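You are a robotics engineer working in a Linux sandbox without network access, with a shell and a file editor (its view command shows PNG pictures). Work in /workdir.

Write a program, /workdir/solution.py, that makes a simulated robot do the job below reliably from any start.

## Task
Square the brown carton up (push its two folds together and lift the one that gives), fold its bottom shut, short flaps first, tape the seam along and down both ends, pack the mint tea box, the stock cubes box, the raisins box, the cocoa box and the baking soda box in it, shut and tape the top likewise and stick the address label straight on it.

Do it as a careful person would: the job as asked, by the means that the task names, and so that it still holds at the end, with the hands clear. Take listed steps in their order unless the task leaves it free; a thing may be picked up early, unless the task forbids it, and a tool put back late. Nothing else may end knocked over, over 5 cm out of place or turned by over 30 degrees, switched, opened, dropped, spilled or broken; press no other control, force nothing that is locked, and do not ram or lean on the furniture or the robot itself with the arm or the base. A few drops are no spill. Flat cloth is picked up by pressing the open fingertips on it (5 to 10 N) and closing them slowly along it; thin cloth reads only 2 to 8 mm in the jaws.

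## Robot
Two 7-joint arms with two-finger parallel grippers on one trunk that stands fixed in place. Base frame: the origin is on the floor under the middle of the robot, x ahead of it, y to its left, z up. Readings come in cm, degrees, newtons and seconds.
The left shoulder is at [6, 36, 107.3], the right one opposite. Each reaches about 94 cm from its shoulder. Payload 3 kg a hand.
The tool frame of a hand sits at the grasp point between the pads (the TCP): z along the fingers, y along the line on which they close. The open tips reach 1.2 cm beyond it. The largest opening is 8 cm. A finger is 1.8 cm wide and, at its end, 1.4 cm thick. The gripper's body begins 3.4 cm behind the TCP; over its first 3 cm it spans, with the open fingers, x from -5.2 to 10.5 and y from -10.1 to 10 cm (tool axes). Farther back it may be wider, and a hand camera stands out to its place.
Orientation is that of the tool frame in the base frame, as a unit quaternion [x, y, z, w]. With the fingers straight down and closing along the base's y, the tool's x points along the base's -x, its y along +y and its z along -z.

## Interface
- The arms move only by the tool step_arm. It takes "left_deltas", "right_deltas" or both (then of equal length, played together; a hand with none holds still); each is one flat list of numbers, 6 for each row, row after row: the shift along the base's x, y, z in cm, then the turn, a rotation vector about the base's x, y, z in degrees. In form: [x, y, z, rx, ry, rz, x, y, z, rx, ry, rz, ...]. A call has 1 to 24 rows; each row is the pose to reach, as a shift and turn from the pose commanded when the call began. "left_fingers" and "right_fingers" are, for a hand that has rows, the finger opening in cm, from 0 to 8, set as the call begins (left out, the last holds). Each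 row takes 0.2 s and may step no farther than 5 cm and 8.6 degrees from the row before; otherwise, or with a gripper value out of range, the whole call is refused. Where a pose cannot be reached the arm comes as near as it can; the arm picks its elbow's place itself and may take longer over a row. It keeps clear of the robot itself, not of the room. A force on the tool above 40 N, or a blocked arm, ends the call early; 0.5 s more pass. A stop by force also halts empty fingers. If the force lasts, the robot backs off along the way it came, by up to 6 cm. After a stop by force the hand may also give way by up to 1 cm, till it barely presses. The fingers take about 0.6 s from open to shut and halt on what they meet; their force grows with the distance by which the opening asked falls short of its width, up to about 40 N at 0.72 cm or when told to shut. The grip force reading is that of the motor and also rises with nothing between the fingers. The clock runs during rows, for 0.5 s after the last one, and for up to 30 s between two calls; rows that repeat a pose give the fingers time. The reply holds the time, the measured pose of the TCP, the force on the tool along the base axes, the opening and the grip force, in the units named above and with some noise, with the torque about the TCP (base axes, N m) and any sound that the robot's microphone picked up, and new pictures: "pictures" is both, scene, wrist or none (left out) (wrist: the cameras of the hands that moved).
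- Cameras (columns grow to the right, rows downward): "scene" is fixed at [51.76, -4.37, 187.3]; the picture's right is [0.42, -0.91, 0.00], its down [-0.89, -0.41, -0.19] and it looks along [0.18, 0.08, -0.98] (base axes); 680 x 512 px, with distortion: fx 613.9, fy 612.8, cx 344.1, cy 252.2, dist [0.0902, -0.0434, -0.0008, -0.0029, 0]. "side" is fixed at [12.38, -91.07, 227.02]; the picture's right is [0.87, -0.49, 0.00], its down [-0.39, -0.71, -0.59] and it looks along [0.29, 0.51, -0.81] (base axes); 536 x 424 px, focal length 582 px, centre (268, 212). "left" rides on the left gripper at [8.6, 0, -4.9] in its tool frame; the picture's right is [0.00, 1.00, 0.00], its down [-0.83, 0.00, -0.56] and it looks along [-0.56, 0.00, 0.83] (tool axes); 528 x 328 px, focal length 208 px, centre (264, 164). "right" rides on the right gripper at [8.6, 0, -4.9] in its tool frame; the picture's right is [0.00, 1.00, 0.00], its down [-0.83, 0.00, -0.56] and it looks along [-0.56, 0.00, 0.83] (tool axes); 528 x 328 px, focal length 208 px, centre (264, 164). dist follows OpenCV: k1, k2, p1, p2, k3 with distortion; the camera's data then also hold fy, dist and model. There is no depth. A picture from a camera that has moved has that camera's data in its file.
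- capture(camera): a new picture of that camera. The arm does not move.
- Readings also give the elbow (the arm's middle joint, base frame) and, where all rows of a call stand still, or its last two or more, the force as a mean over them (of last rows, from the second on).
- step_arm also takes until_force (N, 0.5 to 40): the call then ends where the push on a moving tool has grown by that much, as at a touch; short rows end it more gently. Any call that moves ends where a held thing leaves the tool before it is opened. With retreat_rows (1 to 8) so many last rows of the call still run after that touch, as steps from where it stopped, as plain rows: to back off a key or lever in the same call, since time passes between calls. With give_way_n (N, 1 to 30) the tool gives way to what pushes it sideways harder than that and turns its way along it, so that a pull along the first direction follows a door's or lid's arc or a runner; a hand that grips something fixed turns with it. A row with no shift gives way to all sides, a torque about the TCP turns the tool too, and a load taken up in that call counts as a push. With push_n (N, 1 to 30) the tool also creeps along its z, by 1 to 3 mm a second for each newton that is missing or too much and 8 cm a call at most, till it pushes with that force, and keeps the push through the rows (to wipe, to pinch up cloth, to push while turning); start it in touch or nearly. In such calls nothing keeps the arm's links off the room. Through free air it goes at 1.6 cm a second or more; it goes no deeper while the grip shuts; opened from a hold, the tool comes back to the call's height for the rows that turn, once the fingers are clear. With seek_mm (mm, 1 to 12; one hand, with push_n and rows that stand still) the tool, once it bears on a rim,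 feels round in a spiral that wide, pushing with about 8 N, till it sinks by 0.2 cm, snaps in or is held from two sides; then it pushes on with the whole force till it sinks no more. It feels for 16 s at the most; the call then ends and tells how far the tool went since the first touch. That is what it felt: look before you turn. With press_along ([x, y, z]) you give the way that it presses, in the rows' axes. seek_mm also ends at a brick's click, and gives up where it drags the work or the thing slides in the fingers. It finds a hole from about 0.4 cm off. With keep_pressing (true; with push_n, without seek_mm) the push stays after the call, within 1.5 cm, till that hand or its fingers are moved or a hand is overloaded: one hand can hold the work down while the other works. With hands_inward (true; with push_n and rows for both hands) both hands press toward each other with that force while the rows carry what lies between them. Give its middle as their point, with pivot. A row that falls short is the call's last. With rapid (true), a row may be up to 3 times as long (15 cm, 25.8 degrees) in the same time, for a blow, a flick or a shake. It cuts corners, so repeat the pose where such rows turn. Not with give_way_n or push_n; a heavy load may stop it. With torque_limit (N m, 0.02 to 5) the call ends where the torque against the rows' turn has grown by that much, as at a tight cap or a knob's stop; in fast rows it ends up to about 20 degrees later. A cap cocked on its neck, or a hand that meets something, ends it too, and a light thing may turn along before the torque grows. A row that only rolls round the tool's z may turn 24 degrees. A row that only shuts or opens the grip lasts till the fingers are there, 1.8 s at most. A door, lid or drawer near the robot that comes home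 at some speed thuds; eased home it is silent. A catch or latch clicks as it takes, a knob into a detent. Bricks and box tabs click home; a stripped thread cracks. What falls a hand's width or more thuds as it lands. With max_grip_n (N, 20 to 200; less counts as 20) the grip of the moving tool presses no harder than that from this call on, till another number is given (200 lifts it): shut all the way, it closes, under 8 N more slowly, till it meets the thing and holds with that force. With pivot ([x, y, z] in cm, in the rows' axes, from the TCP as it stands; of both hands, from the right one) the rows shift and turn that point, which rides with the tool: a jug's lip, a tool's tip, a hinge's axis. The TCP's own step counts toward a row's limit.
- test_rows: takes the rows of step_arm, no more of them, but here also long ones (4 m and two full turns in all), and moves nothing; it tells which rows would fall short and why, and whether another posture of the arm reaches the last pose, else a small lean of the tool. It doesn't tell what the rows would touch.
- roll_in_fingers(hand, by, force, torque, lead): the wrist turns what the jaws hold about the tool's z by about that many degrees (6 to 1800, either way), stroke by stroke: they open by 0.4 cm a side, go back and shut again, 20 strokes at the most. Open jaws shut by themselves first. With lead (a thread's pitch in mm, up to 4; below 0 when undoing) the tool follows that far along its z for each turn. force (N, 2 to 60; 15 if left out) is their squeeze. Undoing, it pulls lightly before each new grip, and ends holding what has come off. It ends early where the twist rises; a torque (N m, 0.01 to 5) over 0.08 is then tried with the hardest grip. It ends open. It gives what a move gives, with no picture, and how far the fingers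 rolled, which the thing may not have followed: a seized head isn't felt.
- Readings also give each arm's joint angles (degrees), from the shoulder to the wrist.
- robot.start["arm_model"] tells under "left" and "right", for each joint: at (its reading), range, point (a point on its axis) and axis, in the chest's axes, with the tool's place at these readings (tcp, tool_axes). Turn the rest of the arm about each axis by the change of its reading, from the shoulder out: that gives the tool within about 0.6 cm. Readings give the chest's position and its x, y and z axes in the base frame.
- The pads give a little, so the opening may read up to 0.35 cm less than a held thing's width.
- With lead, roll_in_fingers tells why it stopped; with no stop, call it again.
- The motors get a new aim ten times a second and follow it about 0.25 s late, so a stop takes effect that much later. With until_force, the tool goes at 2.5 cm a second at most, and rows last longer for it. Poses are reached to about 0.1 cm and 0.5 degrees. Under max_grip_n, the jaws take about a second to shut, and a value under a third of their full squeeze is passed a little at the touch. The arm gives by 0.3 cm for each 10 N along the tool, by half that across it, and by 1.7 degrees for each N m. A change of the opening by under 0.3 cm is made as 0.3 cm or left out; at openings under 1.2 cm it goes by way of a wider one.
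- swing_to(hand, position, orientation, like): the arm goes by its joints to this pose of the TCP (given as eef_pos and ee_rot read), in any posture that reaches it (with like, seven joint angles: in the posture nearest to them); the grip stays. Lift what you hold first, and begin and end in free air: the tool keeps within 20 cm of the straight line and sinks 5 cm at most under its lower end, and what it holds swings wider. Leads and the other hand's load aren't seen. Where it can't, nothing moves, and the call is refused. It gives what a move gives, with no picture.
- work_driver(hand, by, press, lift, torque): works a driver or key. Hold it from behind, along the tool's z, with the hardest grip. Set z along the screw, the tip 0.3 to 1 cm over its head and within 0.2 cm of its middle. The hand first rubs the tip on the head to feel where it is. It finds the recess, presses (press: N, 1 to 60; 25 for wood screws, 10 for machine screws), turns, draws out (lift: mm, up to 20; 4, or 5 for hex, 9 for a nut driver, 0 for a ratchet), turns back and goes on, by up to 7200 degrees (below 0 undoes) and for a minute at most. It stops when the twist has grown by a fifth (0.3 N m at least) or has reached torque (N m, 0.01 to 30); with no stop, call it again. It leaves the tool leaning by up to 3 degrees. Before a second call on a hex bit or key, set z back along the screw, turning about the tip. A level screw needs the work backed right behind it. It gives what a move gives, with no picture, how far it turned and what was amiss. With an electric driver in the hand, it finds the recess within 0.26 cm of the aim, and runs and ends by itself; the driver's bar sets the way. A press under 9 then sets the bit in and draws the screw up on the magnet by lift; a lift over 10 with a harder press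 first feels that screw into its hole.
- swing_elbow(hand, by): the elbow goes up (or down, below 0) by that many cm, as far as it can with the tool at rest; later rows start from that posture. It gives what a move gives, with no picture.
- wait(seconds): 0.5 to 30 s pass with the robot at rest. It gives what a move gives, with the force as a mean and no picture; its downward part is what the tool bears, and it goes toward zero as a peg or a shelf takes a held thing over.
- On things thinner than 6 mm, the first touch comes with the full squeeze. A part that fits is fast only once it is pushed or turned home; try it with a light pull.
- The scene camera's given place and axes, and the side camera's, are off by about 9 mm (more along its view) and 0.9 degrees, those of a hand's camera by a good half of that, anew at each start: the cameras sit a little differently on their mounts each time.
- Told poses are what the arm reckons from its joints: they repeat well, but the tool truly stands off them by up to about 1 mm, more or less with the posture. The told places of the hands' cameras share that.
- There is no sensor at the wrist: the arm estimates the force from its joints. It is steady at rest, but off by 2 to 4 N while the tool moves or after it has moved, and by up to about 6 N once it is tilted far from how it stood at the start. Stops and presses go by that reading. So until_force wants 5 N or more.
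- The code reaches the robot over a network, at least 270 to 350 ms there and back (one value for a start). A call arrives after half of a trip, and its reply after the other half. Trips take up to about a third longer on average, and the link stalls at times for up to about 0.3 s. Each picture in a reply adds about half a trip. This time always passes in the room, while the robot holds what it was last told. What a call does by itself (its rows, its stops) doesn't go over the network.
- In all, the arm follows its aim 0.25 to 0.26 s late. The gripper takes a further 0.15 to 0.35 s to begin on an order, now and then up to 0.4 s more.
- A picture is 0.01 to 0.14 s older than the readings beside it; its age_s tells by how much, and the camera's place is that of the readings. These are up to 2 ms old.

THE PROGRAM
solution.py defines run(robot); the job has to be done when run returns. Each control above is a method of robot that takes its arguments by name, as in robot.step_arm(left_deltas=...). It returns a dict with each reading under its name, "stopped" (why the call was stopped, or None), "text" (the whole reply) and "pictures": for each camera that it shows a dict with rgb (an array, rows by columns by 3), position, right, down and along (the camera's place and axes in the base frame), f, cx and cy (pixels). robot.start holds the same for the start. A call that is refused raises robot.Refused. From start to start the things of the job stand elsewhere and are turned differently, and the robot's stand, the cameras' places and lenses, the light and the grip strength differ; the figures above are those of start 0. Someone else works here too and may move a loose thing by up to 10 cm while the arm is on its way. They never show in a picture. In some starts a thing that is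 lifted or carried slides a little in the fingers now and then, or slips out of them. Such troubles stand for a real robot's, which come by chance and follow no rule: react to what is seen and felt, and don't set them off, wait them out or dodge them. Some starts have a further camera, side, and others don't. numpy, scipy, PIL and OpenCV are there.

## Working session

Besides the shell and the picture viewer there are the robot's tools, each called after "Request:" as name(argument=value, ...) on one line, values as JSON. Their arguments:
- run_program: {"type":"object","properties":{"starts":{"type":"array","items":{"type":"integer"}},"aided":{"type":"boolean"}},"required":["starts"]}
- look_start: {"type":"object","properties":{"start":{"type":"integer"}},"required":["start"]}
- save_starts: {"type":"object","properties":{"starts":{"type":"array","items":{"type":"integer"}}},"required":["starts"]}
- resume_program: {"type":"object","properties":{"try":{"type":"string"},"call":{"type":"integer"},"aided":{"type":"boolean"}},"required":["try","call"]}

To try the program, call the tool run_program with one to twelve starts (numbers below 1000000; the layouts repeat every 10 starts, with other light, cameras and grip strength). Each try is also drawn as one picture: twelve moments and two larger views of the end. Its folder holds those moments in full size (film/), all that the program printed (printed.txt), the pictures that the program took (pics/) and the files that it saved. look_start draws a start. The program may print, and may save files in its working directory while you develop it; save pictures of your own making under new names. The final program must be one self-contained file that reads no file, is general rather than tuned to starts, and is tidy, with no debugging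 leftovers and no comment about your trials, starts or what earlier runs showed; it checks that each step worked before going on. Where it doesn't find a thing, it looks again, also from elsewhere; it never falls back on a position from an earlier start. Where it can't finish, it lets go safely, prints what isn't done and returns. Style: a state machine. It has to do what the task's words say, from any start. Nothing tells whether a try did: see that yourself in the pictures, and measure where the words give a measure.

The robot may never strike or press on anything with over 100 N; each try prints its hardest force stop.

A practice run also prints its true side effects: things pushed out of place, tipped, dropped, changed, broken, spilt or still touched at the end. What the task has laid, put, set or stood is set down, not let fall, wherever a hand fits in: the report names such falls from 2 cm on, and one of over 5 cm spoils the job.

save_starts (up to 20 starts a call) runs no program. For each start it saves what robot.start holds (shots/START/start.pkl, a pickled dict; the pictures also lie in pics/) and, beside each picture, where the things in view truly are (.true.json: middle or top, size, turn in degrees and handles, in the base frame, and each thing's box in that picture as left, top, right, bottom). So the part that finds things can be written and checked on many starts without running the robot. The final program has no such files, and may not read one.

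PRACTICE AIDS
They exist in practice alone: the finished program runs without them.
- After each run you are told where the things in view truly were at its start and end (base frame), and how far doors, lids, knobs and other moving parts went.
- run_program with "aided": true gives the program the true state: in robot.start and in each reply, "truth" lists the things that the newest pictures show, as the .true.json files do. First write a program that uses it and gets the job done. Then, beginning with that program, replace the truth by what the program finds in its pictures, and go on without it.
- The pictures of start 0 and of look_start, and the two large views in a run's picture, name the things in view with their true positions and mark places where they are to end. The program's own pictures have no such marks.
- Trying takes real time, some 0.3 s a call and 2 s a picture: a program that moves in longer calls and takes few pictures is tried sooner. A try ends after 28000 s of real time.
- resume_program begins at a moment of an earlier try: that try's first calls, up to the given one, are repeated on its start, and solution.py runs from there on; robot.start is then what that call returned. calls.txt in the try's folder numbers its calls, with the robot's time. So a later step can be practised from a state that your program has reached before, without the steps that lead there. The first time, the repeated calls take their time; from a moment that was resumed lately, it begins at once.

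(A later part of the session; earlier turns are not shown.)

```bash
cd /workdir; cat src/d_vision.py; cat dev/kin.py
```

```text
# ------------------------------------------------------------------------------------------------------------ vision

LENS_SPREAD = np.array([0.6, 0.6, 1.2, 0.8, 0.8, 0.8, 0.003])


def balanced(rgb):
    """The picture with its colour cast taken out."""
    pixels = rgb[::4, ::4].reshape(-1, 3).astype(np.float32)
    pixels = pixels[(pixels.min(axis=1) > 35) & (pixels.max(axis=1) < 235)]
    casts, grey = np.log(pixels / pixels[:, 1:2]), np.zeros(3)
    for window in (0.3, 0.2, 0.15, 0.1):
        near = casts[np.abs(casts - grey).max(axis=1) < window]
        grey = np.median(near, axis=0) if len(near) > 50 else grey
    return rgb / np.exp(grey - grey.mean()).astype(np.float32)


def sample(image, pixels):
    at = np.asarray(pixels, np.float32).reshape(-1, pixels.shape[-2], 2) - 0.5
    values = cv2.remap(image, at[..., 0], at[..., 1], cv2.INTER_LINEAR, borderMode=cv2.BORDER_REPLICATE)
    return values.reshape(*pixels.shape[:-1], *image.shape[2:])


class View:
    """A picture and its camera. lens is that camera's error (shift, turn, zoom), shared by all its views."""

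    def __init__(self, picture, lens, robot_solids):
        self.rgb = balanced(np.asarray(picture["rgb"]))
        self.lens, self.robot_solids = lens, robot_solids
        self.told = pose(picture["position"], axes(picture["along"], np.array(picture["right"])))
        self.focal = np.array([picture["f"], picture.get("fy", picture["f"])], float)
        self.centre = np.array([picture["cx"], picture["cy"]], float)
        self.dist = np.array(picture.get("dist", np.zeros(5)), float)
        self.size = np.array(self.rgb.shape[1::-1])
        red, green, blue = np.moveaxis(self.rgb, 2, 0)
        self.light = self.rgb.mean(axis=2)
        self.chroma = (red - (green + blue) / 2 + 0.866j * (green - blue)) / (self.light + 20)
        self.tints = {}

    def local(self, points, lens=None):
        lens = self.lens if lens is None else lens
        return ((points - self.told[:3, 3]) @ self.told[:3, :3] - lens[:3]) @ cv2.Rodrigues(np.radians(lens[3:6]))[0]

    def project(self, points, lens=None):
        p = self.local(np.asarray(points, float), lens)
        x, y = np.moveaxis(p[..., :2] / np.maximum(p[..., 2:], 0.5), -1, 0)
        k1, k2, p1, p2, k3 = self.dist
        r2 = np.minimum(x * x + y * y, 1.0)
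        radial = 1 + r2 * (k1 + r2 * (k2 + r2 * k3))
        bent = [x * radial + 2 * p1 * x * y + p2 * (r2 + 2 * x * x), y * radial + 2 * p2 * x * y + p1 * (r2 + 2 * y * y)]
        return np.stack(bent, axis=-1) * self.focal * (1 + (self.lens if lens is None else lens)[6]) + self.centre

    def paint(self, solids):
        mask = np.zeros(self.rgb.shape[:2], np.float32)
        for corners in solids:
            if self.local(corners)[:, 2].max() > 4:
                hull = cv2.convexHull(np.clip(self.project(corners) - 0.5, -4000, 4000).astype(np.float32))
                cv2.fillConvexPoly(mask, np.round(hull * 16).astype(np.int32), 1.0, shift=4)
        return mask

    def open_pixels(self):
        """1 where the robot does not stand in the way."""
        mask = 1 - cv2.dilate(self.paint(self.robot_solids), np.ones((13, 13)))
        mask[:3], mask[-3:], mask[:, :3], mask[:, -3:] = 0, 0, 0, 0
        return mask

    def tint(self, name):
        """How much each pixel looks like the named thing, from 0 to about 0.6."""
        if name not in self.tints:
            if name == "white":
                score = np.moveaxis(self.rgb, 2, 0).min(axis=0) / 300
            else:
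                turned = self.chroma * np.exp(-1j * np.radians(HUES[name]))
                score = np.clip(turned.real - 1.5 * np.abs(turned.imag), 0, 0.6)
            self.tints[name] = score.astype(np.float32)
        return self.tints[name]

    def outline(self, shape, spacing=5.0):
        """Points on the shape's visible outline: two corners and a share between them, the normal and the part."""
        found, first = [np.zeros((0, 6))], 0
        for index, (corners, _) in enumerate(shape):
            if self.local(corners)[:, 2].min() > 1:
                at = self.project(corners)
                hull = cv2.convexHull(at.astype(np.float32), returnPoints=False)[:, 0]
                for a, b in zip(hull, np.roll(hull, -1)):
                    edge = at[b] - at[a]
                    count = min(int(np.hypot(*edge) / spacing + 0.6), 80)
                    if count:
                        row = np.array([first + a, first + b, 0, *unit([edge[1], -edge[0]]), index])
                        found.append(row + np.outer((np.arange(count) + 0.5) / count, np.eye(6)[2]))
            first += len(corners)
        found = np.vstack(found)
        if not len(found):
            return found
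        at = self.project(along_edges(np.vstack(solids_of(shape)), found))
        covered = sample(self.paint(solids_of(shape)), at[:, None] + found[:, None, 3:5] * [[1.5], [3.0]])
        return found[(covered.max(axis=1) < 0.5) & (sample(self.open_pixels(), at) > 0.5)]

    def edges(self, shape, reach):
        """The outline's points, where the picture has its edge within reach pixels of each, and whether it has one."""
        points = self.outline(shape)
        if not len(points):
            return points, np.zeros((0, 2)), np.zeros(0, bool)
        at, normal = self.project(along_edges(np.vstack(solids_of(shape)), points)), points[:, 3:5]
        steps = np.arange(-reach - 2, reach + 2.1, 0.5)
        lines = at[:, None] + steps[:, None] * normal[:, None]
        tints = np.array([tint for _, tint in shape])[points[:, 5].astype(int)]
        profile = np.zeros(lines.shape[:2])
        for name in set(tints):
            rows = tints == name
            beside = normal[rows, None, ::-1] * [1.3, -1.3]
            profile[rows] = sum(sample(self.tint(name), lines[rows] + k * beside) for k in (-1, 0, 1)) / 3
        sums = np.cumsum(np.pad(profile, ((0, 0), (1, 0))), axis=1)
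        inside, outside = (sums[:, 4:-5] - sums[:, :-9]) / 4, (sums[:, 9:] - sums[:, 5:-4]) / 4
        drop = inside - outside
        best = np.argmax(drop * np.exp(-0.5 * (steps[4:-4] / reach) ** 2), axis=1)
        near = np.clip(best[:, None] + np.arange(-3, 4), 0, drop.shape[1] - 1)
        weights = np.take_along_axis(drop, near, axis=1)
        weights = np.maximum(weights - 0.6 * weights.max(axis=1, keepdims=True), 1e-9)
        offset = (steps[4:-4][near] * weights).sum(axis=1) / weights.sum(axis=1)
        rows = np.arange(len(points))
        clear = (drop[rows, best] > 0.1) & (outside[rows, best] < 0.7 * inside[rows, best])
        return points, at + offset[:, None] * normal, clear


def along_edges(corners, points):
    a, b = corners[points[:, 0].astype(int)], corners[points[:, 1].astype(int)]
    return a + points[:, 2:3] * (b - a)


def fit(shape, guess, spread, views, lenses=(), reaches=(14, 14, 9, 9, 6, 4, 3, 3)):
    """Moves shape(numbers) onto its edges in the views, and with it the given lenses.

    Returns the numbers and the share of the visible outline that lies on an edge.
    """
    count = len(guess)
    expected = np.concatenate([guess] + [np.zeros(7) for _ in lenses])
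    spread = np.concatenate([spread] + [LENS_SPREAD for _ in lenses])
    state = np.concatenate([guess, *lenses]).astype(float)
    slots = [next((count + 7 * k for k, lens in enumerate(lenses) if lens is view.lens), None) for view in views]

    def misses(numbers, seen):
        corners = np.vstack(solids_of(shape(numbers[:count])))
        return np.concatenate([
            ((view.project(along_edges(corners, points[clear]), slot and numbers[slot:slot + 7]) - edge[clear])
             * points[clear, 3:5]).sum(axis=1) for view, slot, (points, edge, clear) in zip(views, slots, seen)])

    for reach in reaches:
        seen = [view.edges(shape(state[:count]), reach) for view in views]
        miss = misses(state, seen)
        if len(miss) < 12:
            return np.array(guess, float), 0.0
        slopes = np.column_stack([(misses(state + 1e-3 * step, seen) - miss) / 1e-3 for step in np.diag(spread)])
        step = np.zeros(len(state))
        for scale in np.linspace(reach / 2, reach / 5, 4):
            weights = 0.3 / (1 + ((miss + slopes @ step) / scale) ** 2) ** 2
            step = -np.linalg.solve(slopes.T @ (slopes * weights[:, None]) + np.eye(len(state)),
                                    slopes.T @ (weights * miss) + (state - expected) / spread)
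        state += step * spread
        for k, lens in enumerate(lenses):
            lens[:] = state[count + 7 * k:count + 7 * k + 7]
    return state[:count], np.sum(np.abs(miss + slopes @ step) < 1.5) / sum(len(points) for points, _, _ in seen)


def search(view, shape, guess, radius, turns, keep=3):
    """The likeliest places for shape(x, y, yaw, ...) within radius of the guess, turned from it by one of turns."""
    cell, around = 0.5, np.array(guess[:2])
    corners = np.vstack(solids_of(shape(guess)))
    height = corners[:, 2].mean()
    eye = apply(view.told, view.lens[:3])
    half, shifts = int((np.abs(corners[:, :2] - around).max() * 1.5 + 3) / cell), int(radius / cell)
    ticks = np.arange(-half - shifts, half + shifts + 1) * cell
    grid = np.stack(np.broadcast_arrays(around[0] + ticks, around[1] + ticks[:, None], height), axis=-1)
    pixels = view.project(grid)
    seen = sample(view.open_pixels(), pixels) * (view.local(grid)[..., 2] > 1)
    maps = {tint: ((sample(view.tint(tint), pixels) - 0.15) * seen).astype(np.float32) for _, tint in shape(guess)}
    scores = []
    for by in turns:
        masks = {tint: np.zeros((2 * half + 1,) * 2, np.float32) for tint in maps}
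        for part, tint in shape([*around, guess[2] + by, *guess[3:]]):
            cast = eye + (part - eye) * (eye[2] - height) / np.maximum(eye[2] - part[:, 2:], 3)
            cv2.fillConvexPoly(masks[tint], cv2.convexHull(np.round((cast[:, :2] - around) / cell + half).astype(np.int32)), 1)
        whole = np.max(list(masks.values()), axis=0)
        rings = {tint: cv2.dilate(mask, np.ones((7, 7))) * (1 - whole) for tint, mask in masks.items()}
        scores.append(sum(cv2.matchTemplate(maps[tint], masks[tint] / max(masks[tint].sum(), 1) - rings[tint] / max(rings[tint].sum(), 1),
                                            cv2.TM_CCORR) for tint in maps) / len(maps))
    scores, places = np.array(scores), []
    for _ in range(keep):
        k, row, column = np.unravel_index(np.argmax(scores), scores.shape)
        if scores[k, row, column] > 0.08:
            places.append((np.array([*(around + (np.array([column, row]) - shifts) * cell), guess[2] + turns[k], *guess[3:]]),
                           scores[k, row, column]))
        scores[:, max(row - 8, 0):row + 9, max(column - 8, 0):column + 9] = 0
    return places


def front_edge(view):
    """The x of the table's front edge: the line across which the colour changes most."""
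    xs = np.arange(42, 64, 0.25)
    pixels = view.project(np.stack(np.broadcast_arrays(xs, np.arange(-50, 40.0)[:, None], TABLE), axis=-1))
    colours, seen = np.log(sample(view.rgb, pixels) + 10), sample(view.open_pixels(), pixels) > 0.5
    changes, usable = colours[:, 4:] - colours[:, :-4], seen[:, 4:] & seen[:, :-4]
    strength = [np.median(np.linalg.norm(cv2.blur(changes[usable[:, k], k], (1, 5)), axis=1)) if usable[:, k].sum() > 10 else 0
                for k in range(len(xs) - 4)]
    return xs[2 + int(np.argmax(strength))]



class Kinematics:
    """One arm's forward and inverse kinematics, from the robot's own description."""

    def __init__(self, model, chest):
        self.zero = np.radians(model["at"])
        self.low, self.high = np.radians(model["range"]).T
        self.points = apply(chest, model["point"])
        self.dirs = np.array([unit(chest[:3, :3] @ a) for a in model["axis"]])
        self.tool = chest @ pose(model["tcp"], Rot.from_matrix(np.array(model["tool_axes"]).T).as_matrix())
        self.skew = np.array([np.cross(np.eye(3), a) for a in self.dirs])
        self.skew2 = self.skew @ self.skew

    def chain(self, q):
        d = (q - self.zero)[:, None, None]
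        steps = np.eye(3) + np.sin(d) * self.skew + (1 - np.cos(d)) * self.skew2
        R, p = np.eye(3), np.zeros(3)
        points, dirs = np.empty((7, 3)), np.empty((7, 3))
        for i in range(7):
            points[i], dirs[i] = R @ self.points[i] + p, R @ self.dirs[i]
            R = R @ steps[i]
            p = points[i] - R @ self.points[i]
        return pose(p, R) @ self.tool, points, dirs

    def solve(self, T, seed, margin=2.0, rounds=60):
        """Joint angles (degrees) near the seed that reach T, or None."""
        q = np.radians(seed)
        low, high = self.low + np.radians(margin), self.high - np.radians(margin)
        low[3] = np.radians(36)
        for _ in range(rounds):
            q = np.clip(q, low, high)
            now, points, dirs = self.chain(q)
            error = np.r_[(T[:3, 3] - now[:3, 3]) / 30, Rot.from_matrix(T[:3, :3] @ now[:3, :3].T).as_rotvec()]
            if np.linalg.norm(error) < 1e-3:
                return np.degrees(q)
            J = np.vstack([np.cross(dirs, now[:3, 3] - points).T / 30, dirs.T])
            for _ in range(2):
                step = J.T @ np.linalg.solve(J @ J.T + 1e-3 * np.eye(6), error)
                stuck = ((q <= low) & (step < 0)) | ((q >= high) & (step > 0))
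                if not stuck.any():
                    break
                J[:, stuck] = 0
            q = q + step * min(1, 0.4 / max(np.abs(step).max(), 1e-9))
        return None
```

```bash
cd /workdir/dev; cat base.py devlib.py g1.py g2.py off.py mk.sh vo.py; for f in e3 e5 e9 e10; do echo "#### $f"; cat $f.py; done
```

```text
import numpy as np
import cv2
from scipy.spatial.transform import Rotation as Rot

HANDS = ("left", "right")
X, Y, Z = np.eye(3)


def unit(v):
    v = np.asarray(v, float)
    return v / np.linalg.norm(v)


def turn(axis, deg):
    return Rot.from_rotvec(unit(axis) * np.radians(deg)).as_matrix()


def pose(p=(0, 0, 0), R=np.eye(3)):
    T = np.eye(4)
    T[:3, :3], T[:3, 3] = R, p
    return T


def axes(z, x=None, y=None):
    z = unit(z)
    if x is not None:
        x = unit(np.asarray(x, float) - np.dot(x, z) * z)
        return np.column_stack([x, np.cross(z, x), z])
    y = unit(np.asarray(y, float) - np.dot(y, z) * z)
    return np.column_stack([np.cross(y, z), y, z])


def apply(T, p):
    return np.asarray(p, float) @ T[:3, :3].T + T[:3, 3]


def shifted(T, d):
    return pose(T[:3, 3] + d, T[:3, :3])


def rotvec(R):
    return np.degrees(Rot.from_matrix(R).as_rotvec())


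def blend(A, B, s):
    w = Rot.from_matrix(B[:3, :3] @ A[:3, :3].T).as_rotvec()
    return pose(A[:3, 3] + s * (B[:3, 3] - A[:3, 3]), Rot.from_rotvec(s * w).as_matrix() @ A[:3, :3])


def gap(A, B):
    return np.linalg.norm(B[:3, 3] - A[:3, 3]), np.linalg.norm(rotvec(B[:3, :3] @ A[:3, :3].T))


DOWN = axes(-Z, x=-X)
import pickle, os
np.set_printoptions(precision=2, suppress=True, linewidth=200)

class Dev:
    def __init__(self, robot):
        self.robot = robot
        self.r = robot.start
        self.cmd = {h: self.at(h) for h in HANDS}
        self.n = 0
        self.moved = HANDS
        self.calls = 0
    def at(self, h):
        return pose(self.r[h + "_eef_pos"], Rot.from_quat(self.r[h + "_ee_rot"]).as_matrix())
    def force(self, h):
        return np.array(self.r[h + "_wrist_force"])
    def show(self, tag=""):
        r = self.r
        s = f"[{tag}] #{self.calls} t={r['clock']}"
        for h in self.moved:
            d = gap(self.at(h), self.cmd[h])
            s += f" | {h[0]} p={np.array(r[h+'_eef_pos'])} e={d[0]:.2f},{d[1]:.1f} F={np.array(r[h+'_wrist_force'])} o={r[h+'_opening']}"
        extra = [l for l in r["text"].split("\n") if not l.startswith(("clock", "left_", "right_", "chest", "left joints", "right joints"))]
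        print(s, *[e[:130] for e in extra], sep="\n    ")
    def move(self, left=None, right=None, step=4.5, deg=8.0, hold=0, lf=None, rf=None, tag=None, **kw):
        keys = {h: ([k] if isinstance(k, np.ndarray) else list(k)) for h, k in (("left", left), ("right", right)) if k is not None}
        for h, f in (("left", lf), ("right", rf)):
            if f is not None and h not in keys:
                keys[h] = [self.cmd[h]]
        m = max(len(k) for k in keys.values())
        for h in keys:
            keys[h] = [self.cmd[h]] + keys[h] + [keys[h][-1]] * (m - len(keys[h]))
        rows = {h: [] for h in keys}
        for i in range(m):
            n = 1
            for h in keys:
                d, a = gap(keys[h][i], keys[h][i + 1])
                n = max(n, int(np.ceil(d / step - 1e-6)), int(np.ceil(a / deg - 1e-6)))
            for h in keys:
                rows[h] += [blend(keys[h][i], keys[h][i + 1], (j + 1) / n) for j in range(n)]
        for h in keys:
            rows[h] += [rows[h][-1]] * hold
        total = len(next(iter(rows.values())))
        pics = kw.pop("pictures", None)
        for a in range(0, total, 24):
            args = dict(kw)
            for h in keys:
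                C = self.cmd[h]
                args[h + "_deltas"] = [float(v) for T in rows[h][a:a + 24] for v in (*(T[:3, 3] - C[:3, 3]), *rotvec(T[:3, :3] @ C[:3, :3].T))]
            if lf is not None: args["left_fingers"] = float(lf)
            if rf is not None: args["right_fingers"] = float(rf)
            if pics and a + 24 >= total: args["pictures"] = pics
            self.r = self.robot.step_arm(**args); self.calls += 1; self.moved = list(keys)
            for h in keys:
                self.cmd[h] = rows[h][a:a + 24][-1]
            if (tag is None or a + 24 < total) and 'heard' in self.r['text']: print('    #', self.calls, [l for l in self.r['text'].split('\n') if 'heard' in l])
            short = self.r["stopped"] or "out of reach" in self.r["text"]
            if short or "push_n" in kw or "give_way_n" in kw:
                if short: self.show(tag)
                for h in keys:
                    self.cmd[h] = self.at(h)
                if short: return self.r
        if tag is not None: self.show(tag)
        return self.r
    def swing(self, h, T, like=None, tag=None):
        kw = dict(hand=h, position=[float(v) for v in T[:3, 3]], orientation=[float(v) for v in Rot.from_matrix(T[:3, :3]).as_quat()])
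        if like is not None: kw["like"] = [float(v) for v in like]
        self.r = self.robot.swing_to(**kw); self.calls += 1; self.moved = [h]
        self.cmd[h] = T if gap(T, self.at(h))[0] < 0.5 else self.at(h)
        if tag is not None: self.show(tag)
    def truth(self, *names):
        out = {}
        for t in self.r.get("truth", []):
            if any(n in t["name"] for n in names):
                out[t["name"].replace("brown carton ", "")] = t
        return out
    def tell(self, *names):
        for n, t in self.truth(*names).items():
            print("      *", n, t.get("centre", t.get("top")), *[f"{k}={t[k]}" for k in ("now", "yaw", "tilt", "axis", "handles") if k in t and not (k in ("axis", "handles") and "carton" in t["name"])])
    def angles(self):
        print("      *", {"".join(w[0] for w in n.split()): t["now"] for n, t in self.truth("carton").items() if "now" in t})
    def snap(self, cam, name=None):
        r = self.robot.capture(camera=cam); self.calls += 1
        p = r["pictures"][cam]
        if 'heard' in r['text']: print('    cap', r['text'])
        name = name or f"{self.n:02d}_{cam}"
        self.n += 1
        pickle.dump(dict(r, reading={k: v for k, v in self.r.items() if k != "pictures"}), open(f"snap_{name}.pkl", "wb"))
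        if "truth" in r: self.r["truth"] = r["truth"]
        self.last = r
        return p

CAM_IN_TOOL = pose([8.6, 0, -4.9], np.column_stack([[0, 1, 0], [-0.826, 0, -0.5636], [-0.5636, 0, 0.826]]))
CAM_IN_TOOL[:3, :3] = Rot.from_matrix(CAM_IN_TOOL[:3, :3]).as_matrix()
def cam_pose(eye, target, right):
    return pose(eye, axes(np.array(target, float) - eye, x=right)) @ np.linalg.inv(CAM_IN_TOOL)
def sync(d, *hands):
    for h in hands or HANDS: d.cmd[h] = d.at(h)
def view(eye, tg, roll):
    z = unit(np.array(tg, float) - eye)
    return cam_pose(eye, tg, turn(z, roll) @ unit(np.cross(z, Z)))
ROLLER = np.array([23.5, -3.3, 0])
def gun_pose(P, tau, head=X):
    t = np.radians(tau)
    R = axes(np.cross(head, Z), x=np.sin(t)*head - np.cos(t)*Z)
    return pose(np.array(P, float) - R @ ROLLER, R)
TAB = 74.0
def tip_on(R, point, normal, opening=0.0):
    """Tool pose whose fingertip touches the plane at point; normal looks toward the hand."""
    n = R.T @ normal
    corner = np.array([-0.95*np.clip(n[0]*5, -1, 1), -(opening/2 + 1.45)*np.clip(n[1]*5, -1, 1), 1.25])
    return pose(np.asarray(point) - R @ corner, R)
def flap_point(hinge, inward, psi, r):
    s, c = np.sin(np.radians(psi)), np.cos(np.radians(psi))
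    n = -inward*c + Z*s
    return hinge + r*(inward*s + Z*c) + 0.35*n, n
def finger_on(R, point, normal, side, opening):
    """Tool pose whose one fingertip (side = sign along the tool's y) touches the plane at point."""
    n = R.T @ normal
    corner = np.array([0, side*(opening/2 + 0.72) - 0.72*np.clip(n[1]*4, -1, 1), 1.25])
    return pose(np.asarray(point) - R @ corner, R)
import pickle,sys
exec(open('/workdir/dev/base.py').read()); exec(open('/workdir/dev/devlib.py').read()); exec(open('/workdir/dev/kin.py').read())
S0=pickle.load(open('/workdir/shots/0/start.pkl','rb'))
chest=pose(S0['chest position'],np.array(S0['chest axes']).T)
K={h:Kinematics(S0['arm_model'][h],chest) for h in HANDS}
Q0={h:np.array(S0[h+'_joint angles']) for h in HANDS}
def ik(h,T,seed=None,tries=1):
    rng=np.random.default_rng(0)
    for t in range(tries):
        s=(Q0[h] if seed is None else seed) if t==0 else np.degrees(rng.uniform(K[h].low,K[h].high))*0.7+np.array([0,0,0,25,0,20,0])
        q=K[h].solve(T,s)
        if q is not None: return q
exec(open('/workdir/dev/cam.py').read())
import json,glob
from PIL import Image
def load(f):
    j=json.load(open(f[:-4]+'.json')); j=j.get('camera',j) if isinstance(j.get('camera'),dict) else j
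    return Camera(dict(j,rgb=np.array(Image.open(f).convert('RGB'))))
def save(im,f='/workdir/v/a.png'): Image.fromarray(np.asarray(im,np.uint8)).save(f)
#!/bin/bash
cd /workdir/dev; cat base.py kin.py devlib.py "$@" > /workdir/solution.py; python3 -m py_compile /workdir/solution.py
import pickle,glob,json,sys,time
from PIL import Image
for f in sorted(glob.glob('/workdir/src/[a-e]_*.py')): exec(compile(open(f).read(),f,'exec'))
np.set_printoptions(precision=2, suppress=True, linewidth=200)
def save(im,f='/workdir/v/a.png'): Image.fromarray(np.clip(np.asarray(im),0,255).astype(np.uint8)).save(f)
def tool(r,h): return pose(r[h+'_eef_pos'],Rotation.from_quat(r[h+'_ee_rot']).as_matrix())
def solids(r): return [apply(tool(r,h),s) for h in ('left','right') for s in hand_solids(r[h+'_opening'])]
def views_of(run,lens,pat='*'):
    out=[]
    for f in sorted(glob.glob(f'/workdir/runs/{run}/snap_{pat}.pkl')):
        s=pickle.load(open(f,'rb')); cam=list(s['pictures'])[0]
        if cam=='side': continue
        v=View(s['pictures'][cam],lens[cam],solids(s['reading'])); v.cam=cam; v.truth={t['name']:t for t in s.get('truth',[])}; out.append(v)
    return out
def draw(v,shape,k=1.5,reach=4,crop=False):
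    im=cv2.resize(np.clip(v.rgb*(0.6+0.4*v.open_pixels()[...,None]),0,255).astype(np.uint8),None,fx=k,fy=k,interpolation=cv2.INTER_CUBIC)
    pts,edge,clear=v.edges(shape,reach)
    at=v.project(along_edges(np.vstack([c for c,_ in shape]),pts))
    for a,e,c in zip(at,edge,clear):
        d=np.linalg.norm(a-e)
        cv2.circle(im,tuple(int(x*16) for x in a*k-0.5),20,(0,255,0) if c and d<1.5 else (255,0,0),-1,cv2.LINE_AA,4)
        if c and d>0.7: cv2.line(im,tuple(int(x*16) for x in a*k-0.5),tuple(int(x*16) for x in (a+(e-a)*4)*k-0.5),(0,255,255),1,cv2.LINE_AA,4)
    if crop and len(at):
        lo=np.maximum(at.min(0)*k-25,0).astype(int); hi=(at.max(0)*k+25).astype(int); im=im[lo[1]:hi[1],lo[0]:hi[0]]
    return im
def sheet(ims,cols=3,f='/workdir/v/a.png'):
    h=max(i.shape[0] for i in ims); w=max(i.shape[1] for i in ims)
    M=np.zeros((-(-len(ims)//cols)*h,cols*w,3),np.uint8)
    for k,i in enumerate(ims): M[k//cols*h:k//cols*h+i.shape[0],k%cols*w:k%cols*w+i.shape[1]]=i
    save(M,f)
def newlens(): return {c:np.zeros(7) for c in ('scene','left','right')}
#### e3
TAB = 74.0
def run(robot):
    d = Dev(robot)
    # start 1: folds at y=26.5, -10.5, x=71
    RL, RR = axes(-Z, x=Y), turn(Z, -70) @ DOWN
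    L, R = pose([69, 20, 77.5], DOWN), pose([69, -3, 77.5], DOWN)
    d.move(left=[shifted(L, Z*10), L], right=[shifted(R, Z*10), R], lf=0, rf=0, tag="over")
    d.move(left=shifted(L, -1.4*Z), right=shifted(R, -1.2*Z), step=0.5, hold=2, tag="press")
    s = np.array([-8, 2.5, 0])
    d.move(left=shifted(d.cmd["left"], s), right=shifted(d.cmd["right"], s), step=1, tag="drag"); d.snap("scene"); d.tell("wall")
    d.move(left=shifted(d.cmd["left"], Z*8), right=shifted(d.cmd["right"], Z*8))
    w = d.truth("left wall")["left wall"]
    x0, yl = w["pivot"][0], w["pivot"][1] + 15
    yr = yl - 37
    L = pose([x0, yl + 2.5, TAB + 1.35], RL); R = pose([x0, yr - 2.5, TAB + 1.35], RR)
    d.move(left=[shifted(L, Z*8), L], right=[shifted(R, Z*8), R], lf=4, rf=0, tag="beside")
    d.move(left=shifted(L, -Y*1.55), step=0.5, tag="left at")
    d.move(right=shifted(R, Y*3), step=0.25, until_force=6, tag="right at"); d.tell("wall")
    R0 = d.cmd["right"]
    def arc(a):
        a0 = np.radians(2); a = np.radians(a)
        return shifted(R0, Y*(15*(np.cos(a0) - np.cos(a)) + 0.15) + Z*15*(np.sin(a) - np.sin(a0)))
    d.move(right=arc(2), hold=2, tag="preload")
    last = 2
    for a in (10, 25, 40, 55):
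        d.move(right=[arc(b) for b in np.arange(last + 1, a + 1, 2.0)], hold=2, tag=f"arc {a}"); last = a
        d.angles()
    d.snap("side")
    d.move(right=[arc(b) for b in np.arange(last, 20, -3.0)], hold=2, tag=f"back"); d.angles()
    d.move(right=shifted(d.cmd["right"], -Y*3), hold=10, tag="off"); d.snap("scene"); d.tell("wall")
#### e5
TAB = 74.0
def held(R, local, at):
    return pose(np.array(at) - R @ np.array(local, float), R)
def run(robot):
    d = Dev(robot)
    x0, yA = 63.2, 28.9
    RL, RR = axes(-Z, x=Y), turn(Z, -70) @ DOWN
    cL = np.array([-0.9, 0, 1.0]); cR = RR.T @ np.array([0, 1.32, -0.5])
    def state(theta, alpha, shift=0, pre=0.0, lean=(0, 0), sink=0, lift=0):
        a, b = np.radians(alpha), np.radians(theta - alpha)
        B = np.array([x0, yA - 22 + shift, TAB + 0.35 + lift])
        A = B + 22*np.array([0, np.cos(a), np.sin(a)]); C = B + 15*np.array([0, -np.cos(b), np.sin(b)])
        out = 0.3*np.sin(np.radians(theta/2))
        return (held(turn(X, -lean[0]) @ RL, cL, A + Y*(out - pre) - Z*sink), held(turn(X, lean[1]) @ RR, cR, C - Y*(out - pre) - Z*sink))
    def go(states, tag, **kw):
        d.move(left=[s[0] for s in states], right=[s[1] for s in states], hold=2, step=1.2, deg=4, tag=tag, **kw)
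        d.tell("left wall")
    L, R = state(2, 0, pre=-1.2)
    d.move(left=[shifted(L, Z*8), L], right=[shifted(R, Z*8), R], lf=4, rf=0, tag="beside")
    go([state(2, 0, pre=0.6)], "push")
    go([state(2 + a, a, pre=0.6) for a in (0.5, 1, 2, 3, 5, 7, 9, 11, 13)], "lift")
    level = lambda t: np.degrees(np.arctan2(15*np.sin(np.radians(t)), 22 + 15*np.cos(np.radians(t))))
    def at(t, **kw):
        return state(t, max(13, level(t)), pre=np.interp(t, [15, 40], [0.6, 0.1]), sink=np.interp(t, [20, 50], [0, 0.8]),
                     lean=(np.interp(t, [50, 125], [0, 36]), np.interp(t, [50, 125], [0, 18])), **kw)
    for t0, t1 in ((15, 45), (45, 75), (75, 100), (100, 124)):
        go([at(t) for t in np.linspace(t0, t1, 9)[1:]], f"{t1}")
    d.snap("side")
    for t0, t1 in ((124, 110), (110, 95), (95, 80)):
        go([state(t, level(t), pre=0.1, sink=0.8, lean=(36, 18)) for t in np.linspace(t0, t1, 4)[1:]], f"{t1}")
    d.snap("side")
#### e9
TAB = 74.0
def held(R, local, at):
    return pose(np.array(at) - R @ np.array(local, float), R)
def run(robot):
    d = Dev(robot)
    x0, yA = 63.2, 28.9
    RL, RR = axes(-Z, x=Y), turn(Z, -70) @ DOWN
    cL = np.array([-0.9, 0, 1.0]); cR = RR.T @ np.array([0, 1.32, -0.5])
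    def state(theta, alpha, shift=0, pre=0.0, lean=(0, 0), sink=0, lift=0):
        a, b = np.radians(alpha), np.radians(theta - alpha)
        B = np.array([x0, yA - 22 + shift, TAB + 0.35 + lift])
        A = B + 22*np.array([0, np.cos(a), np.sin(a)]); C = B + 15*np.array([0, -np.cos(b), np.sin(b)])
        out = 0.3*np.sin(np.radians(theta/2))
        return (held(turn(X, -lean[0]) @ RL, cL, A + Y*(out - pre) - Z*sink), held(turn(X, lean[1]) @ RR, cR, C - Y*(out - pre) - Z*sink))
    def go(states, tag, **kw):
        d.move(left=[s[0] for s in states], right=[s[1] for s in states], hold=2, step=1.2, deg=4, tag=tag, **kw)
        d.tell("left wall")
    level = lambda t: np.degrees(np.arctan2(15*np.sin(np.radians(t)), 22 + 15*np.cos(np.radians(t))))
    go([state(t, level(t), pre=0.1, sink=0.8, lean=(38, 18)) for t in (127, 130, 132)], "132")
    d.r = robot.wait(seconds=12); d.show("held"); d.tell("left wall")
    S = [state(t, level(t), pre=0.2, sink=0.8, lean=(38, 18)) for t in (126, 120, 114, 108, 102)]
    for s in np.linspace(0, 1, 12)[1:]:
        t = 102 - 4*s
        L, R = state(t, level(t)*(1 - s) + 0.5*s, shift=-11*s, pre=0.2, sink=0.8*(1-s), lean=(38, 18 - 10*s))
        S.append((pose([L[0,3], L[1,3], max(L[2,3], 75.7)], L[:3,:3]), shifted(R, -Z*0.8*s)))
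    go(S, "lay")
    d.move(right=shifted(d.cmd["right"], -Y*5), step=1.5, tag="release")
    d.move(right=shifted(d.cmd["right"], Z*8), left=[shifted(d.cmd["left"], Y*3 + Z*3), shifted(d.cmd["left"], Y*15 + Z*20)])
    RH = axes(X, x=-Y)
    d.move(right=[pose([45, -12, 104], DOWN), pose([44, -2, 97], turn(Y, 45) @ RH), pose([44, 5, 90], RH)], left=pose([50, 35, 105], DOWN), tag="front")
    d.snap("scene"); d.tell("wall", "back bottom")
    print(d.r["right_joint angles"])
#### e10
def run(robot):
    d = Dev(robot)
    RH = axes(X, x=-Y)
    G = pose([52.8, 4.9, 89.5], RH)
    d.move(right=[shifted(G, -X*6), G], rf=3, step=2)
    d.move(rf=0, hold=4)
    C0 = pose([63.1, 4.7, 81.85], turn(Z, 1) @ axes(-X, x=Y))
    GinC = np.linalg.inv(C0) @ G
    def at(p, pitch, yaw):
        return pose(p, turn(Z, yaw) @ turn(Y, pitch) @ axes(-X, x=Y)) @ GinC
    d.move(right=at([63.1, 4.7, 86], 0, 0), step=1.5)
    d.move(right=[at([63.1, 4.7, 90], 30, 0), at([63, 4.7, 90.5], 60, 0), at([62, 4.7, 89], 90, 0)], deg=6)
    d.move(right=at([62, 4.7, 86.6], 90, 0), step=0.7, hold=2, tag="down")
    d.move(rf=3, hold=3)
    d.move(right=shifted(d.cmd["right"], Z*8))
    C = np.array([62, 4.7, 86.6]); lam = 50
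    def both(psi, r=3.8, back=0):
        out = []
        for s in (1, -1):
            p, n = flap_point(C + s*Y*11 + Z*4.7 + X*1.5, -s*Y, psi, r)
            out.append(tip_on(turn(X, -s*lam) @ DOWN, p + back*n, n))
        return out
    L, R = both(0, back=5)
    d.move(left=[shifted(L, Z*8), L], right=[shifted(R, Z*12), R], lf=0, rf=0, tag="beside"); d.snap("scene"); d.tell("flap", "left wall")
    def go(psis, tag, **kw):
        S = [both(p, **kw) for p in psis]
        d.move(left=[s[0] for s in S], right=[s[1] for s in S], step=1.5, hold=2, tag=tag); d.angles()
    go([0, 10, 20, 30], "30"); go([40, 50, 60], "60"); go([70, 80, 90], "90"); go([100, 110], "110")
    d.snap("side")
    d.r = robot.wait(seconds=8); d.show("held")
    go([100, 90, 80, 70, 60], "60")
    L, R = both(60, back=6)
    d.move(left=shifted(L, Y*8), right=shifted(R, -Y*8)); d.snap("side"); d.angles(); d.tell("wall")
```

```bash
cd /workdir/dev; for f in e12 e13 e14 e15 e17 e19 e20 e21 e22 e23; do echo "#### $f"; cat $f.py; done; cat t.py
```

```text
#### e12
def run(robot):
    d = Dev(robot)
    C = np.array([62.05, 5.3, 86.6]); lam = 15
    def both(psi, back=0):
        out = []
        r = np.interp(psi, [0, 45, 90, 135], [5.5, 5.0, 3.8, 3.9])
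        for s in (1, -1):
            p, n = flap_point(C + s*Y*11 + Z*4.7, -s*Y, psi, r)
            out.append(finger_on(turn(X, -s*lam) @ DOWN, p + back*n, n, -s, 8))
        return out
    L, R = both(0, back=3)
    d.move(left=[shifted(L, Z*8), L], right=[shifted(R, Z*12), R], lf=8, rf=8, tag="beside"); d.snap("side")
    def go(psis, tag, **kw):
        S = [both(p, **kw) for p in psis]
        d.move(left=[s[0] for s in S], right=[s[1] for s in S], step=1.5, hold=2, tag=tag); d.angles()
    go(range(0, 141, 10), "140"); go([150, 155], "155"); go([161], "161")
    d.r = robot.wait(seconds=8); d.show("held")
    go([150, 140, 130, 120, 110, 100, 90, 80], "80")
    RG = axes(-Z, x=-Y)
    C0 = pose([62.0, 5.3, 86.6])
    G = C0 @ pose([7.67, 0, 10.5], RG)
    d.move(left=[shifted(d.cmd["left"], Z*10+Y*3), pose([55, 35, 108], axes(-Z, x=Y))], right=[shifted(d.cmd["right"], Z*12), shifted(G, Z*7)], rf=3)
    d.move(right=G, step=2); d.move(rf=0, hold=4)
    GinC = np.linalg.inv(C0) @ G
    C = np.array([64.5, 4.7, 86.6])
    d.move(right=[shifted(G, Z), pose(C + Z, turn(Z, -45)) @ GinC, pose(C + Z, turn(Z, -90)) @ GinC], deg=6)
    d.move(right=pose(C, turn(Z, -90)) @ GinC, step=0.5); d.move(rf=3, hold=3)
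    d.move(right=shifted(d.cmd["right"], Z*7))
    lam = 35
    def both(psi, r=4.5, back=0):
        out = []
        for s in (1, -1):
            p, n = flap_point(C + s*Y*7.5 + Z*5.05, -s*Y, psi, r)
            out.append(tip_on(turn(X, -s*lam) @ axes(-Z, x=s*Y), p + back*n, n, 6))
        return out
    L, R = both(0, back=4)
    d.move(left=[shifted(L, Z*8), L], right=[shifted(R, Z*8), R], lf=6, rf=6, tag="beside"); d.snap("scene"); d.tell("wall")
    go([0, 10, 20, 30, 40], "40"); go([50, 60], "60"); go([70, 80, 90, 95], "95")
    d.snap("left"); d.snap("right")
#### e13
def run(robot):
    d = Dev(robot)
    C = np.array([64.65, 4.65, 86.6]); TOP = 92.0
    d.r = robot.wait(seconds=5); d.show("held")
    d.move(left=shifted(d.cmd["left"], Z*9+Y*5), right=shifted(d.cmd["right"], Z*9-Y*5), step=2, hold=3)
    LP = turn(Y, -25) @ DOWN
    P = np.array([C[0]-8, C[1], TOP])
    d.move(left=pose([52, 25, 108], LP), right=pose([60, -20, 105], DOWN), lf=3.5, rf=4)
    d.snap("scene"); d.angles(); d.tell("gun")
    g = d.truth("gun")["green tape gun"]
    Gun = pose(g["handles"][0], turn(Z, g["yaw"]))
    G = Gun @ pose([4.8, 0, -0.2], DOWN)
    TinG = np.linalg.inv(Gun) @ G
    tool = lambda P, tau: gun_pose(P, tau) @ TinG
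    d.move(right=[shifted(G, Z * 15), shifted(G, Z * 5)], left=tip_on(LP, P + Z*9, Z), tag="over")
    d.move(right=G, step=2, tag="at")
    d.move(rf=0, hold=4, tag="grip"); print(d.r["right_finger_force"])
    d.move(left=tip_on(LP, P - Z*0.6, Z), step=1, hold=2, tag="flaps"); d.snap("left"); d.angles()
    d.move(right=shifted(G, Z * 25), step=2.5, tag="lift")
    d.move(right=[tool((82, -10, 100), 30), tool((80, C[1], 98), 0)], step=3, deg=6, tag="far")
    d.move(right=tool((79.5, C[1], 86.5), 0), step=2, hold=2, tag="low"); print(d.r["right_moment"])
    d.snap("side"); d.snap("right"); d.tell("gun", "tape", "wall")
#### e14
def run(robot):
    d = Dev(robot)
    C = np.array([64.65, 5.1, 86.6]); TOP = 92.0; FAR = 75.85
    TinG = pose([4.8, 0, -0.2], DOWN)
    tool = lambda P, tau: gun_pose(P, tau) @ TinG
    def roller(): return apply(d.at("right") @ np.linalg.inv(TinG), ROLLER)
    def rep(): print("      roller", roller(), "M", d.r["right_moment"], "LF", d.force("left"))
    rep()
    d.move(right=tool((FAR+1.25+0.5, C[1], 86.5), 0), step=1, hold=2, tag="near"); rep()
    d.move(right=tool((FAR+1.25-0.5, C[1], 86.5), 0), step=0.3, hold=3, tag="press"); rep()
    d.move(right=tool((FAR+1.25-1.0, C[1], 86.5), 0), step=0.3, hold=3, tag="press"); rep()
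    d.snap("side"); d.tell("gun", "tape", "wall")
    d.move(right=tool((FAR+1.25-1.0, C[1], TOP), 0), step=0.6, hold=2, tag="up"); rep()
    arc = [tool((FAR + 0.25*np.cos(a), C[1], TOP + 0.75*np.sin(a)), 10*a/1.57) for a in np.radians([22, 45, 67, 90])]
    d.move(right=arc, step=0.5, deg=3, hold=2, tag="corner"); rep()
    d.snap("side"); d.tell("gun", "tape", "wall")
    d.move(right=tool((FAR-8, C[1], TOP+0.75), 10), step=0.6, hold=2, tag="top"); rep()
    d.snap("side"); d.snap("scene"); d.tell("gun", "tape", "wall"); d.angles()
#### e15
def run(robot):
    d = Dev(robot)
    C = np.array([64.65, 5.1, 86.6]); TOP = 92.0; FAR = 75.85; NEAR = 53.35
    TinG = pose([4.8, 0, -0.2], DOWN)
    tool = lambda P, tau: gun_pose(P, tau) @ TinG
    d.cmd["right"] = tool((FAR-8, C[1], TOP+0.75), 10)
    def roller(): return apply(d.at("right") @ np.linalg.inv(TinG), ROLLER)
    def rep(): print("      roller", roller(), "M", d.r["right_moment"], "LF", d.force("left"))
    d.move(left=shifted(d.cmd["left"], Z*4-X*3), step=1, hold=3, tag="left off"); rep(); sync(d, "left")
    d.snap("left"); d.angles()
    LS = turn(X, -45) @ axes(-Z, x=Y)
    P = np.array([FAR-5, C[1]+5, TOP])
    d.move(left=[shifted(d.cmd["left"], Y*18), tip_on(LS, P + Z*5 + Y*12, Z), tip_on(LS, P + Z*2, Z)], tag="round")
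    d.move(left=tip_on(LS, P - Z*0.5, Z), step=0.7, hold=2, tag="hold")
    d.move(right=tool((FAR-12, C[1], TOP+0.85), 0), step=0.6, deg=2, hold=2, tag="top"); rep()
    d.move(right=tool((NEAR+3, C[1], TOP+0.85), 0), step=1.0, hold=2, tag="top"); rep()
    d.move(right=tool((NEAR, C[1], TOP+0.85), 25), step=0.6, deg=4, hold=2, tag="edge"); rep()
    d.snap("side")
    arc = [tool((NEAR - 0.85*np.sin(a), C[1], TOP + 0.85*np.cos(a)), 25 + 55*a/1.57) for a in np.radians([22, 45, 67, 90])]
    d.move(right=arc, step=3, deg=5, hold=2, tag="corner"); rep()
    d.move(right=tool((NEAR-0.85, C[1], TOP-5.5), 80), step=0.6, hold=2, tag="down"); rep()
    d.snap("side"); d.tell("gun", "wall")
    for tau in (60, 50, 40, 35, 30, 25):
        d.move(right=tool((NEAR-0.85, C[1], TOP-5.5), tau), step=3, deg=4, hold=2, tag=f"tilt{tau}"); rep()
    d.snap("side"); d.tell("gun", "wall")
    d.move(right=tool((NEAR-8, C[1], TOP-5.5), 40), step=1, deg=4, hold=2, tag="away"); rep()
    d.snap("side"); d.snap("scene"); d.tell("gun", "wall"); d.angles()
#### e17
def run(robot):
    d = Dev(robot)
    C = np.array([64.65, 5.1, 86.6]); TOP = 92.0; FAR = 75.85; NEAR = 53.35
    TinG = pose([4.8, 0, -0.2], DOWN)
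    tool = lambda P, tau: gun_pose(P, tau) @ TinG
    d.cmd["right"] = tool((NEAR+3, C[1], TOP+0.85), 0)
    def roller(): return apply(d.at("right") @ np.linalg.inv(TinG), ROLLER)
    def rep(): print("      roller", roller(), "M", d.r["right_moment"], "LF", d.force("left"))
    d.move(left=shifted(d.cmd["left"], -Z*0.5), hold=2, tag="firm")
    d.move(right=tool((NEAR+0.3, C[1], TOP+0.95), 0), step=1, hold=1, tag="edge"); rep()
    TAU = 80
    d.move(right=[tool((NEAR-0.8, C[1], TOP+1.5), 15), tool((NEAR-2.0, C[1], TOP+0.8), 40), tool((NEAR-2.1, C[1], TOP-1.0), TAU)], step=3, deg=6, hold=2, tag="round"); rep()
    d.move(right=tool((NEAR-0.8, C[1], TOP-1.0), TAU), step=0.5, hold=2, tag="press"); rep()
    d.move(right=tool((NEAR-0.8, C[1], TOP-3.5), TAU), step=0.6, hold=2, tag="down"); rep()
    d.move(right=tool((NEAR-0.8, C[1], TOP-6), TAU), step=0.6, hold=2, tag="down"); rep()
    d.snap("side"); d.tell("gun", "wall")
    for tau in (60, 45, 35):
        d.move(right=tool((NEAR-0.9, C[1], TOP-6), tau), step=3, deg=6, hold=2, tag=f"tilt{tau}"); rep()
    d.move(right=tool((NEAR-8, C[1], TOP-6), 35), step=2, deg=4, hold=2, tag=f"away"); rep()
    d.move(left=shifted(d.cmd["left"], Z*6+Y*6), right=shifted(d.cmd["right"], Z*8-Y*25), hold=2); sync(d)
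    d.move(left=[shifted(view([38,18,98],[53,5,88],120), Z*8+Y*5), view([38,18,98],[53,5,88],120)], hold=2, tag="near", lf=8); d.snap("left")
#### e19
def run(robot):
    d = Dev(robot)
    Gun = pose([61.0, -17.7, 76.9], turn(Z, -7))
    G = Gun @ pose([4.8, 0, -0.2], DOWN)
    d.move(left=pose([45, 30, 108], DOWN), right=[shifted(G, Z*28-X*8), shifted(G, Z*6)], tag="over")
    d.move(right=shifted(G, Z*0.1), step=1, hold=2, tag="down")
    d.move(rf=4, hold=3); d.move(right=shifted(G, Z*12), rf=4, tag="up")
    Lb = pose([74.1, -33.5, 81.5], turn(Z, -5))
    end = apply(Lb, [-5.7, 0, 0])
    d.move(right=[shifted(G, Z*16), pose(end + [0, 0, 4], turn(Y, -25) @ DOWN)], rf=8, hold=2, tag="look"); d.snap("right"); d.tell("gun", "label")
    d.move(right=[pose(end + [-5, 0, 8], turn(Y, -20) @ axes(-Z, x=-Y)), pose(end + [-3, 0, 1], turn(Z, -5) @ turn(Y, -50) @ axes(-Z, x=-Y))], rf=4, hold=2, tag="look"); d.snap("right"); d.tell("gun", "label"); print(d.r["right_joint angles"])
#### e20
def run(robot):
    d = Dev(robot)
    Lb = pose([74.1, -33.5, 81.5], turn(Z, -5))
    R = turn(Y, -55) @ axes(-Z, x=-Y)
    def tip(x, z, R=R): return Lb @ pose(np.array([-5.7 + x, 0, z]) - 1.25 * R[:, 2], R)
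    d.move(right=tip(1.6, 0.1), rf=3, step=1, hold=2, tag="at"); d.snap("right")
    d.move(rf=0, hold=4, tag="grip"); d.snap("right"); d.tell("label")
    d.move(right=tip(1.6, 1.5), step=0.5, hold=2, tag="up"); d.snap("right"); d.tell("label")
    d.move(right=tip(1.6, 5), step=0.5, hold=2, tag="up"); d.snap("right"); d.tell("label")
    d.move(right=tip(-2, 12), step=1, hold=2, tag="up"); d.snap("right"); d.tell("label")
    d.move(right=tip(-4, 18, turn(Y, -80) @ axes(-Z, x=-Y)), step=1, hold=2, tag="up"); d.snap("right"); d.tell("label")
#### e21
def run(robot):
    d = Dev(robot)
    Lb = pose([65.0, 5.6, 92.05], turn(Z, 2)) @ pose([0, -3.7, 0])
    def tip(x, z, pitch=55):
        R = turn(Y, -pitch) @ axes(-Z, x=-Y)
        return Lb @ pose(np.array([-5.7 + x, 0, z]) - 1.25 * R[:, 2], R)
    d.move(right=shifted(d.cmd["right"], Z*10), step=2, tag="up")
    d.swing("right", tip(1.8, 12), like=[30, 10, 0, 130, 0, -15, -50], tag="swing"); print(d.r["right_joint angles"])
    d.move(left=view([62,26,100],[65,2,93],150), lf=8, hold=2, tag="obs"); d.snap("left"); d.tell("label")
    for x, z in ((4.5, 8), (4.3, 6.5), (3.2, 5), (2.6, 3.5), (2.2, 2.2)):
        d.move(right=tip(x, z), step=0.5, hold=2, tag=f"z{z}"); d.snap("left"); d.tell("label")
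    d.move(rf=2, hold=4, tag="open"); d.snap("left"); d.tell("label")
    d.move(right=tip(-3, 2.8), step=0.5, hold=2, tag="back"); d.snap("left"); d.tell("label")
    d.move(right=tip(-8, 8), step=2, hold=2, tag="back"); d.snap("left"); d.tell("label")
#### e22
def flip_pose(C, s, phi, pen=0.3, lift=0):
    rho=np.interp(phi,[0,180],[35,-30])
    R=C[:3,:3]@turn(Y,phi)@axes(-s*Y,x=-Z)@turn(Y,rho)
    h=np.interp(phi,[0,180],[84.6,81.4])+lift
    p=np.array([C[0,3],C[1,3],h])+C[:3,:3]@(s*Y*(7.85-pen))
    n=C[:3,:3]@(s*Y)
    return pose(p-R@np.array([-0.95*np.clip((R.T@n)[0]*5,-1,1),0,1.25]),R)
def run(robot):
    d = Dev(robot)
    C=pose([65.0,5.6,86.6],turn(Z,2))
    d.move(right=shifted(d.cmd["right"], Z*22-X*10))
    d.swing("right", shifted(flip_pose(C,-1,0,-10),Z*16), like=[17,30,3,103,77,52,-132], tag="r")
    d.swing("left", shifted(flip_pose(C,1,0,-10),Z*16), like=[10,25,0,112,77,56,-138], tag="l")
    def go(S, tag, **kw):
        d.move(left=[flip_pose(C,1,*s) for s in S], right=[flip_pose(C,-1,*s) for s in S], tag=tag, **kw)
    go([(0,-3)], "beside", lf=8, rf=8); d.snap("side")
    go([(0,-0.3)], "near", step=1, hold=2)
    go([(0,0.0)], "touch", step=1, hold=2)
    go([(0,0.35)], "squeeze", step=0.5, hold=3)
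    go([(0,0.35,2),(20,0.35,5),(45,0.35,7.5)], "45", step=2, deg=5, hold=2); d.snap("side"); d.tell("left wall")
    go([(p,0.35,7.5) for p in (60,75,90)], "90", step=2, deg=5, hold=2)
    go([(p,0.35,7.5) for p in (105,120,135)], "135", step=2, deg=5, hold=2); d.snap("side"); d.tell("left wall")
    go([(150,0.35,7),(165,0.35,5),(180,0.35,2)], "180", step=2, deg=5, hold=2); d.snap("side"); d.tell("left wall")
    go([(180,0.35,0.1)], "down", step=0.5, hold=2)
    go([(180,-4,0.1)], "off", step=1.5, hold=2); d.snap("side"); d.snap("scene"); d.tell("wall"); d.angles()
#### e23
def view_pose(target, azimuth, elevation, distance, roll=0):
    out = turn(Z, azimuth) @ turn(Y, -elevation) @ X
    R = turn(out, roll) @ axes(-out, x=np.cross(out, Z))
    return pose(target + distance*out, R) @ np.linalg.inv(CAM_IN_TOOL)
FLAT = [(69.5,2),(71,8),(70.4,-9),(71,13),(65,8.6),(71,3),(65.8,4.2),(69.9,3.6),(71,3),(71,-2)]
def run(robot):
    d = Dev(robot)
    c = np.array(d.truth("back wall")["back wall"]["centre"]) + Y*7.5; c[2] = 74.5
    d.move(left=pose([36, 34, 106], DOWN), right=pose([36, -34, 106], DOWN), lf=8, rf=8, hold=1)
    d.snap("scene")
    def V(s, k):
        az, el, dist, roll = [(170, 50, 36, 0), (95, 36, 38, 0), (135, 78, 27, 0)][k]
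        return view_pose(c + s*Y*3, s*az, el, dist, s*roll)
    d.move(left=V(1, 0), right=V(-1, 1), hold=2); d.snap("left"); d.snap("right")
    d.move(left=V(1, 1), right=V(-1, 0), hold=2); d.snap("left"); d.snap("right")
    d.move(right=V(-1, 2), hold=2); d.snap("right")
    d.move(left=V(1, 2), right=V(-1, 1), hold=2); d.snap("left")
    d.move(lf=0, rf=0, hold=5); print("grip", d.r["left_finger_force"], d.r["right_finger_force"])
exec(open('/workdir/dev/vo.py').read())
def truth(s):
    T={}
    for ss in (s%10,s%10+10):
      for j in glob.glob(f'../shots/{ss}/pics/*.true.json'):
        for t in json.load(open(j))['things']: T.setdefault(t['name'],t)
    return T
for s in range(20):
    S=pickle.load(open(f'../shots/{s}/start.pkl','rb')); T=truth(s); t0=time.time()
    v=View(S['pictures']['scene'],np.zeros(7),solids(S)); out=[]
    def best(sh,guess,rad,turns,spread,tr):
        R=[]
        for g,sc in search(v,sh,guess,rad,turns):
            p,q=fit(sh,g,spread,[v],reaches=(6,6,4,3)); R.append((sc*q,sc,q,p))
        if not R: return 'NONE'
        R.sort(key=lambda r:-r[0]); e=np.linalg.norm(R[0][3][:2]-tr[:2]) if tr is not None else -1
        return f"{e:.1f}({R[0][0]:.2f}|{R[1][0] if len(R)>1 else 0:.2f})"
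    out.append(best(lambda p: carton_shape(lying_pose(*p,2),2),[70,4,0],25,range(-40,41,5),[3,3,5],np.array(T['brown carton back wall']['centre'][:2])/37*22+np.array(T['brown carton left wall']['centre'][:2])/37*15))
    out.append(best(lambda p: gun_shape(level(*p,GUN_HEIGHT)),[66,-25,0],25,range(-45,46,5),[2,2,8],np.array(T['green tape gun']['handles'][0]) if 'green tape gun' in T else None))
    out.append(best(lambda p: label_shape(level(*p,LABEL_HEIGHT)),[66,-38,0],20,range(-40,41,8),[2,2,8],np.array(T['address label']['centre'])))
    for n,size in BOXES.items():
        out.append(best(lambda p: box_shape(n,level(*p,TABLE+size[2]/2),size),[72,30,0],27,range(0,180,12),[2,2,15],np.array(T[n+' box']['centre'])))
    print(s,front_edge(v),*out,round(time.time()-t0,1))
```

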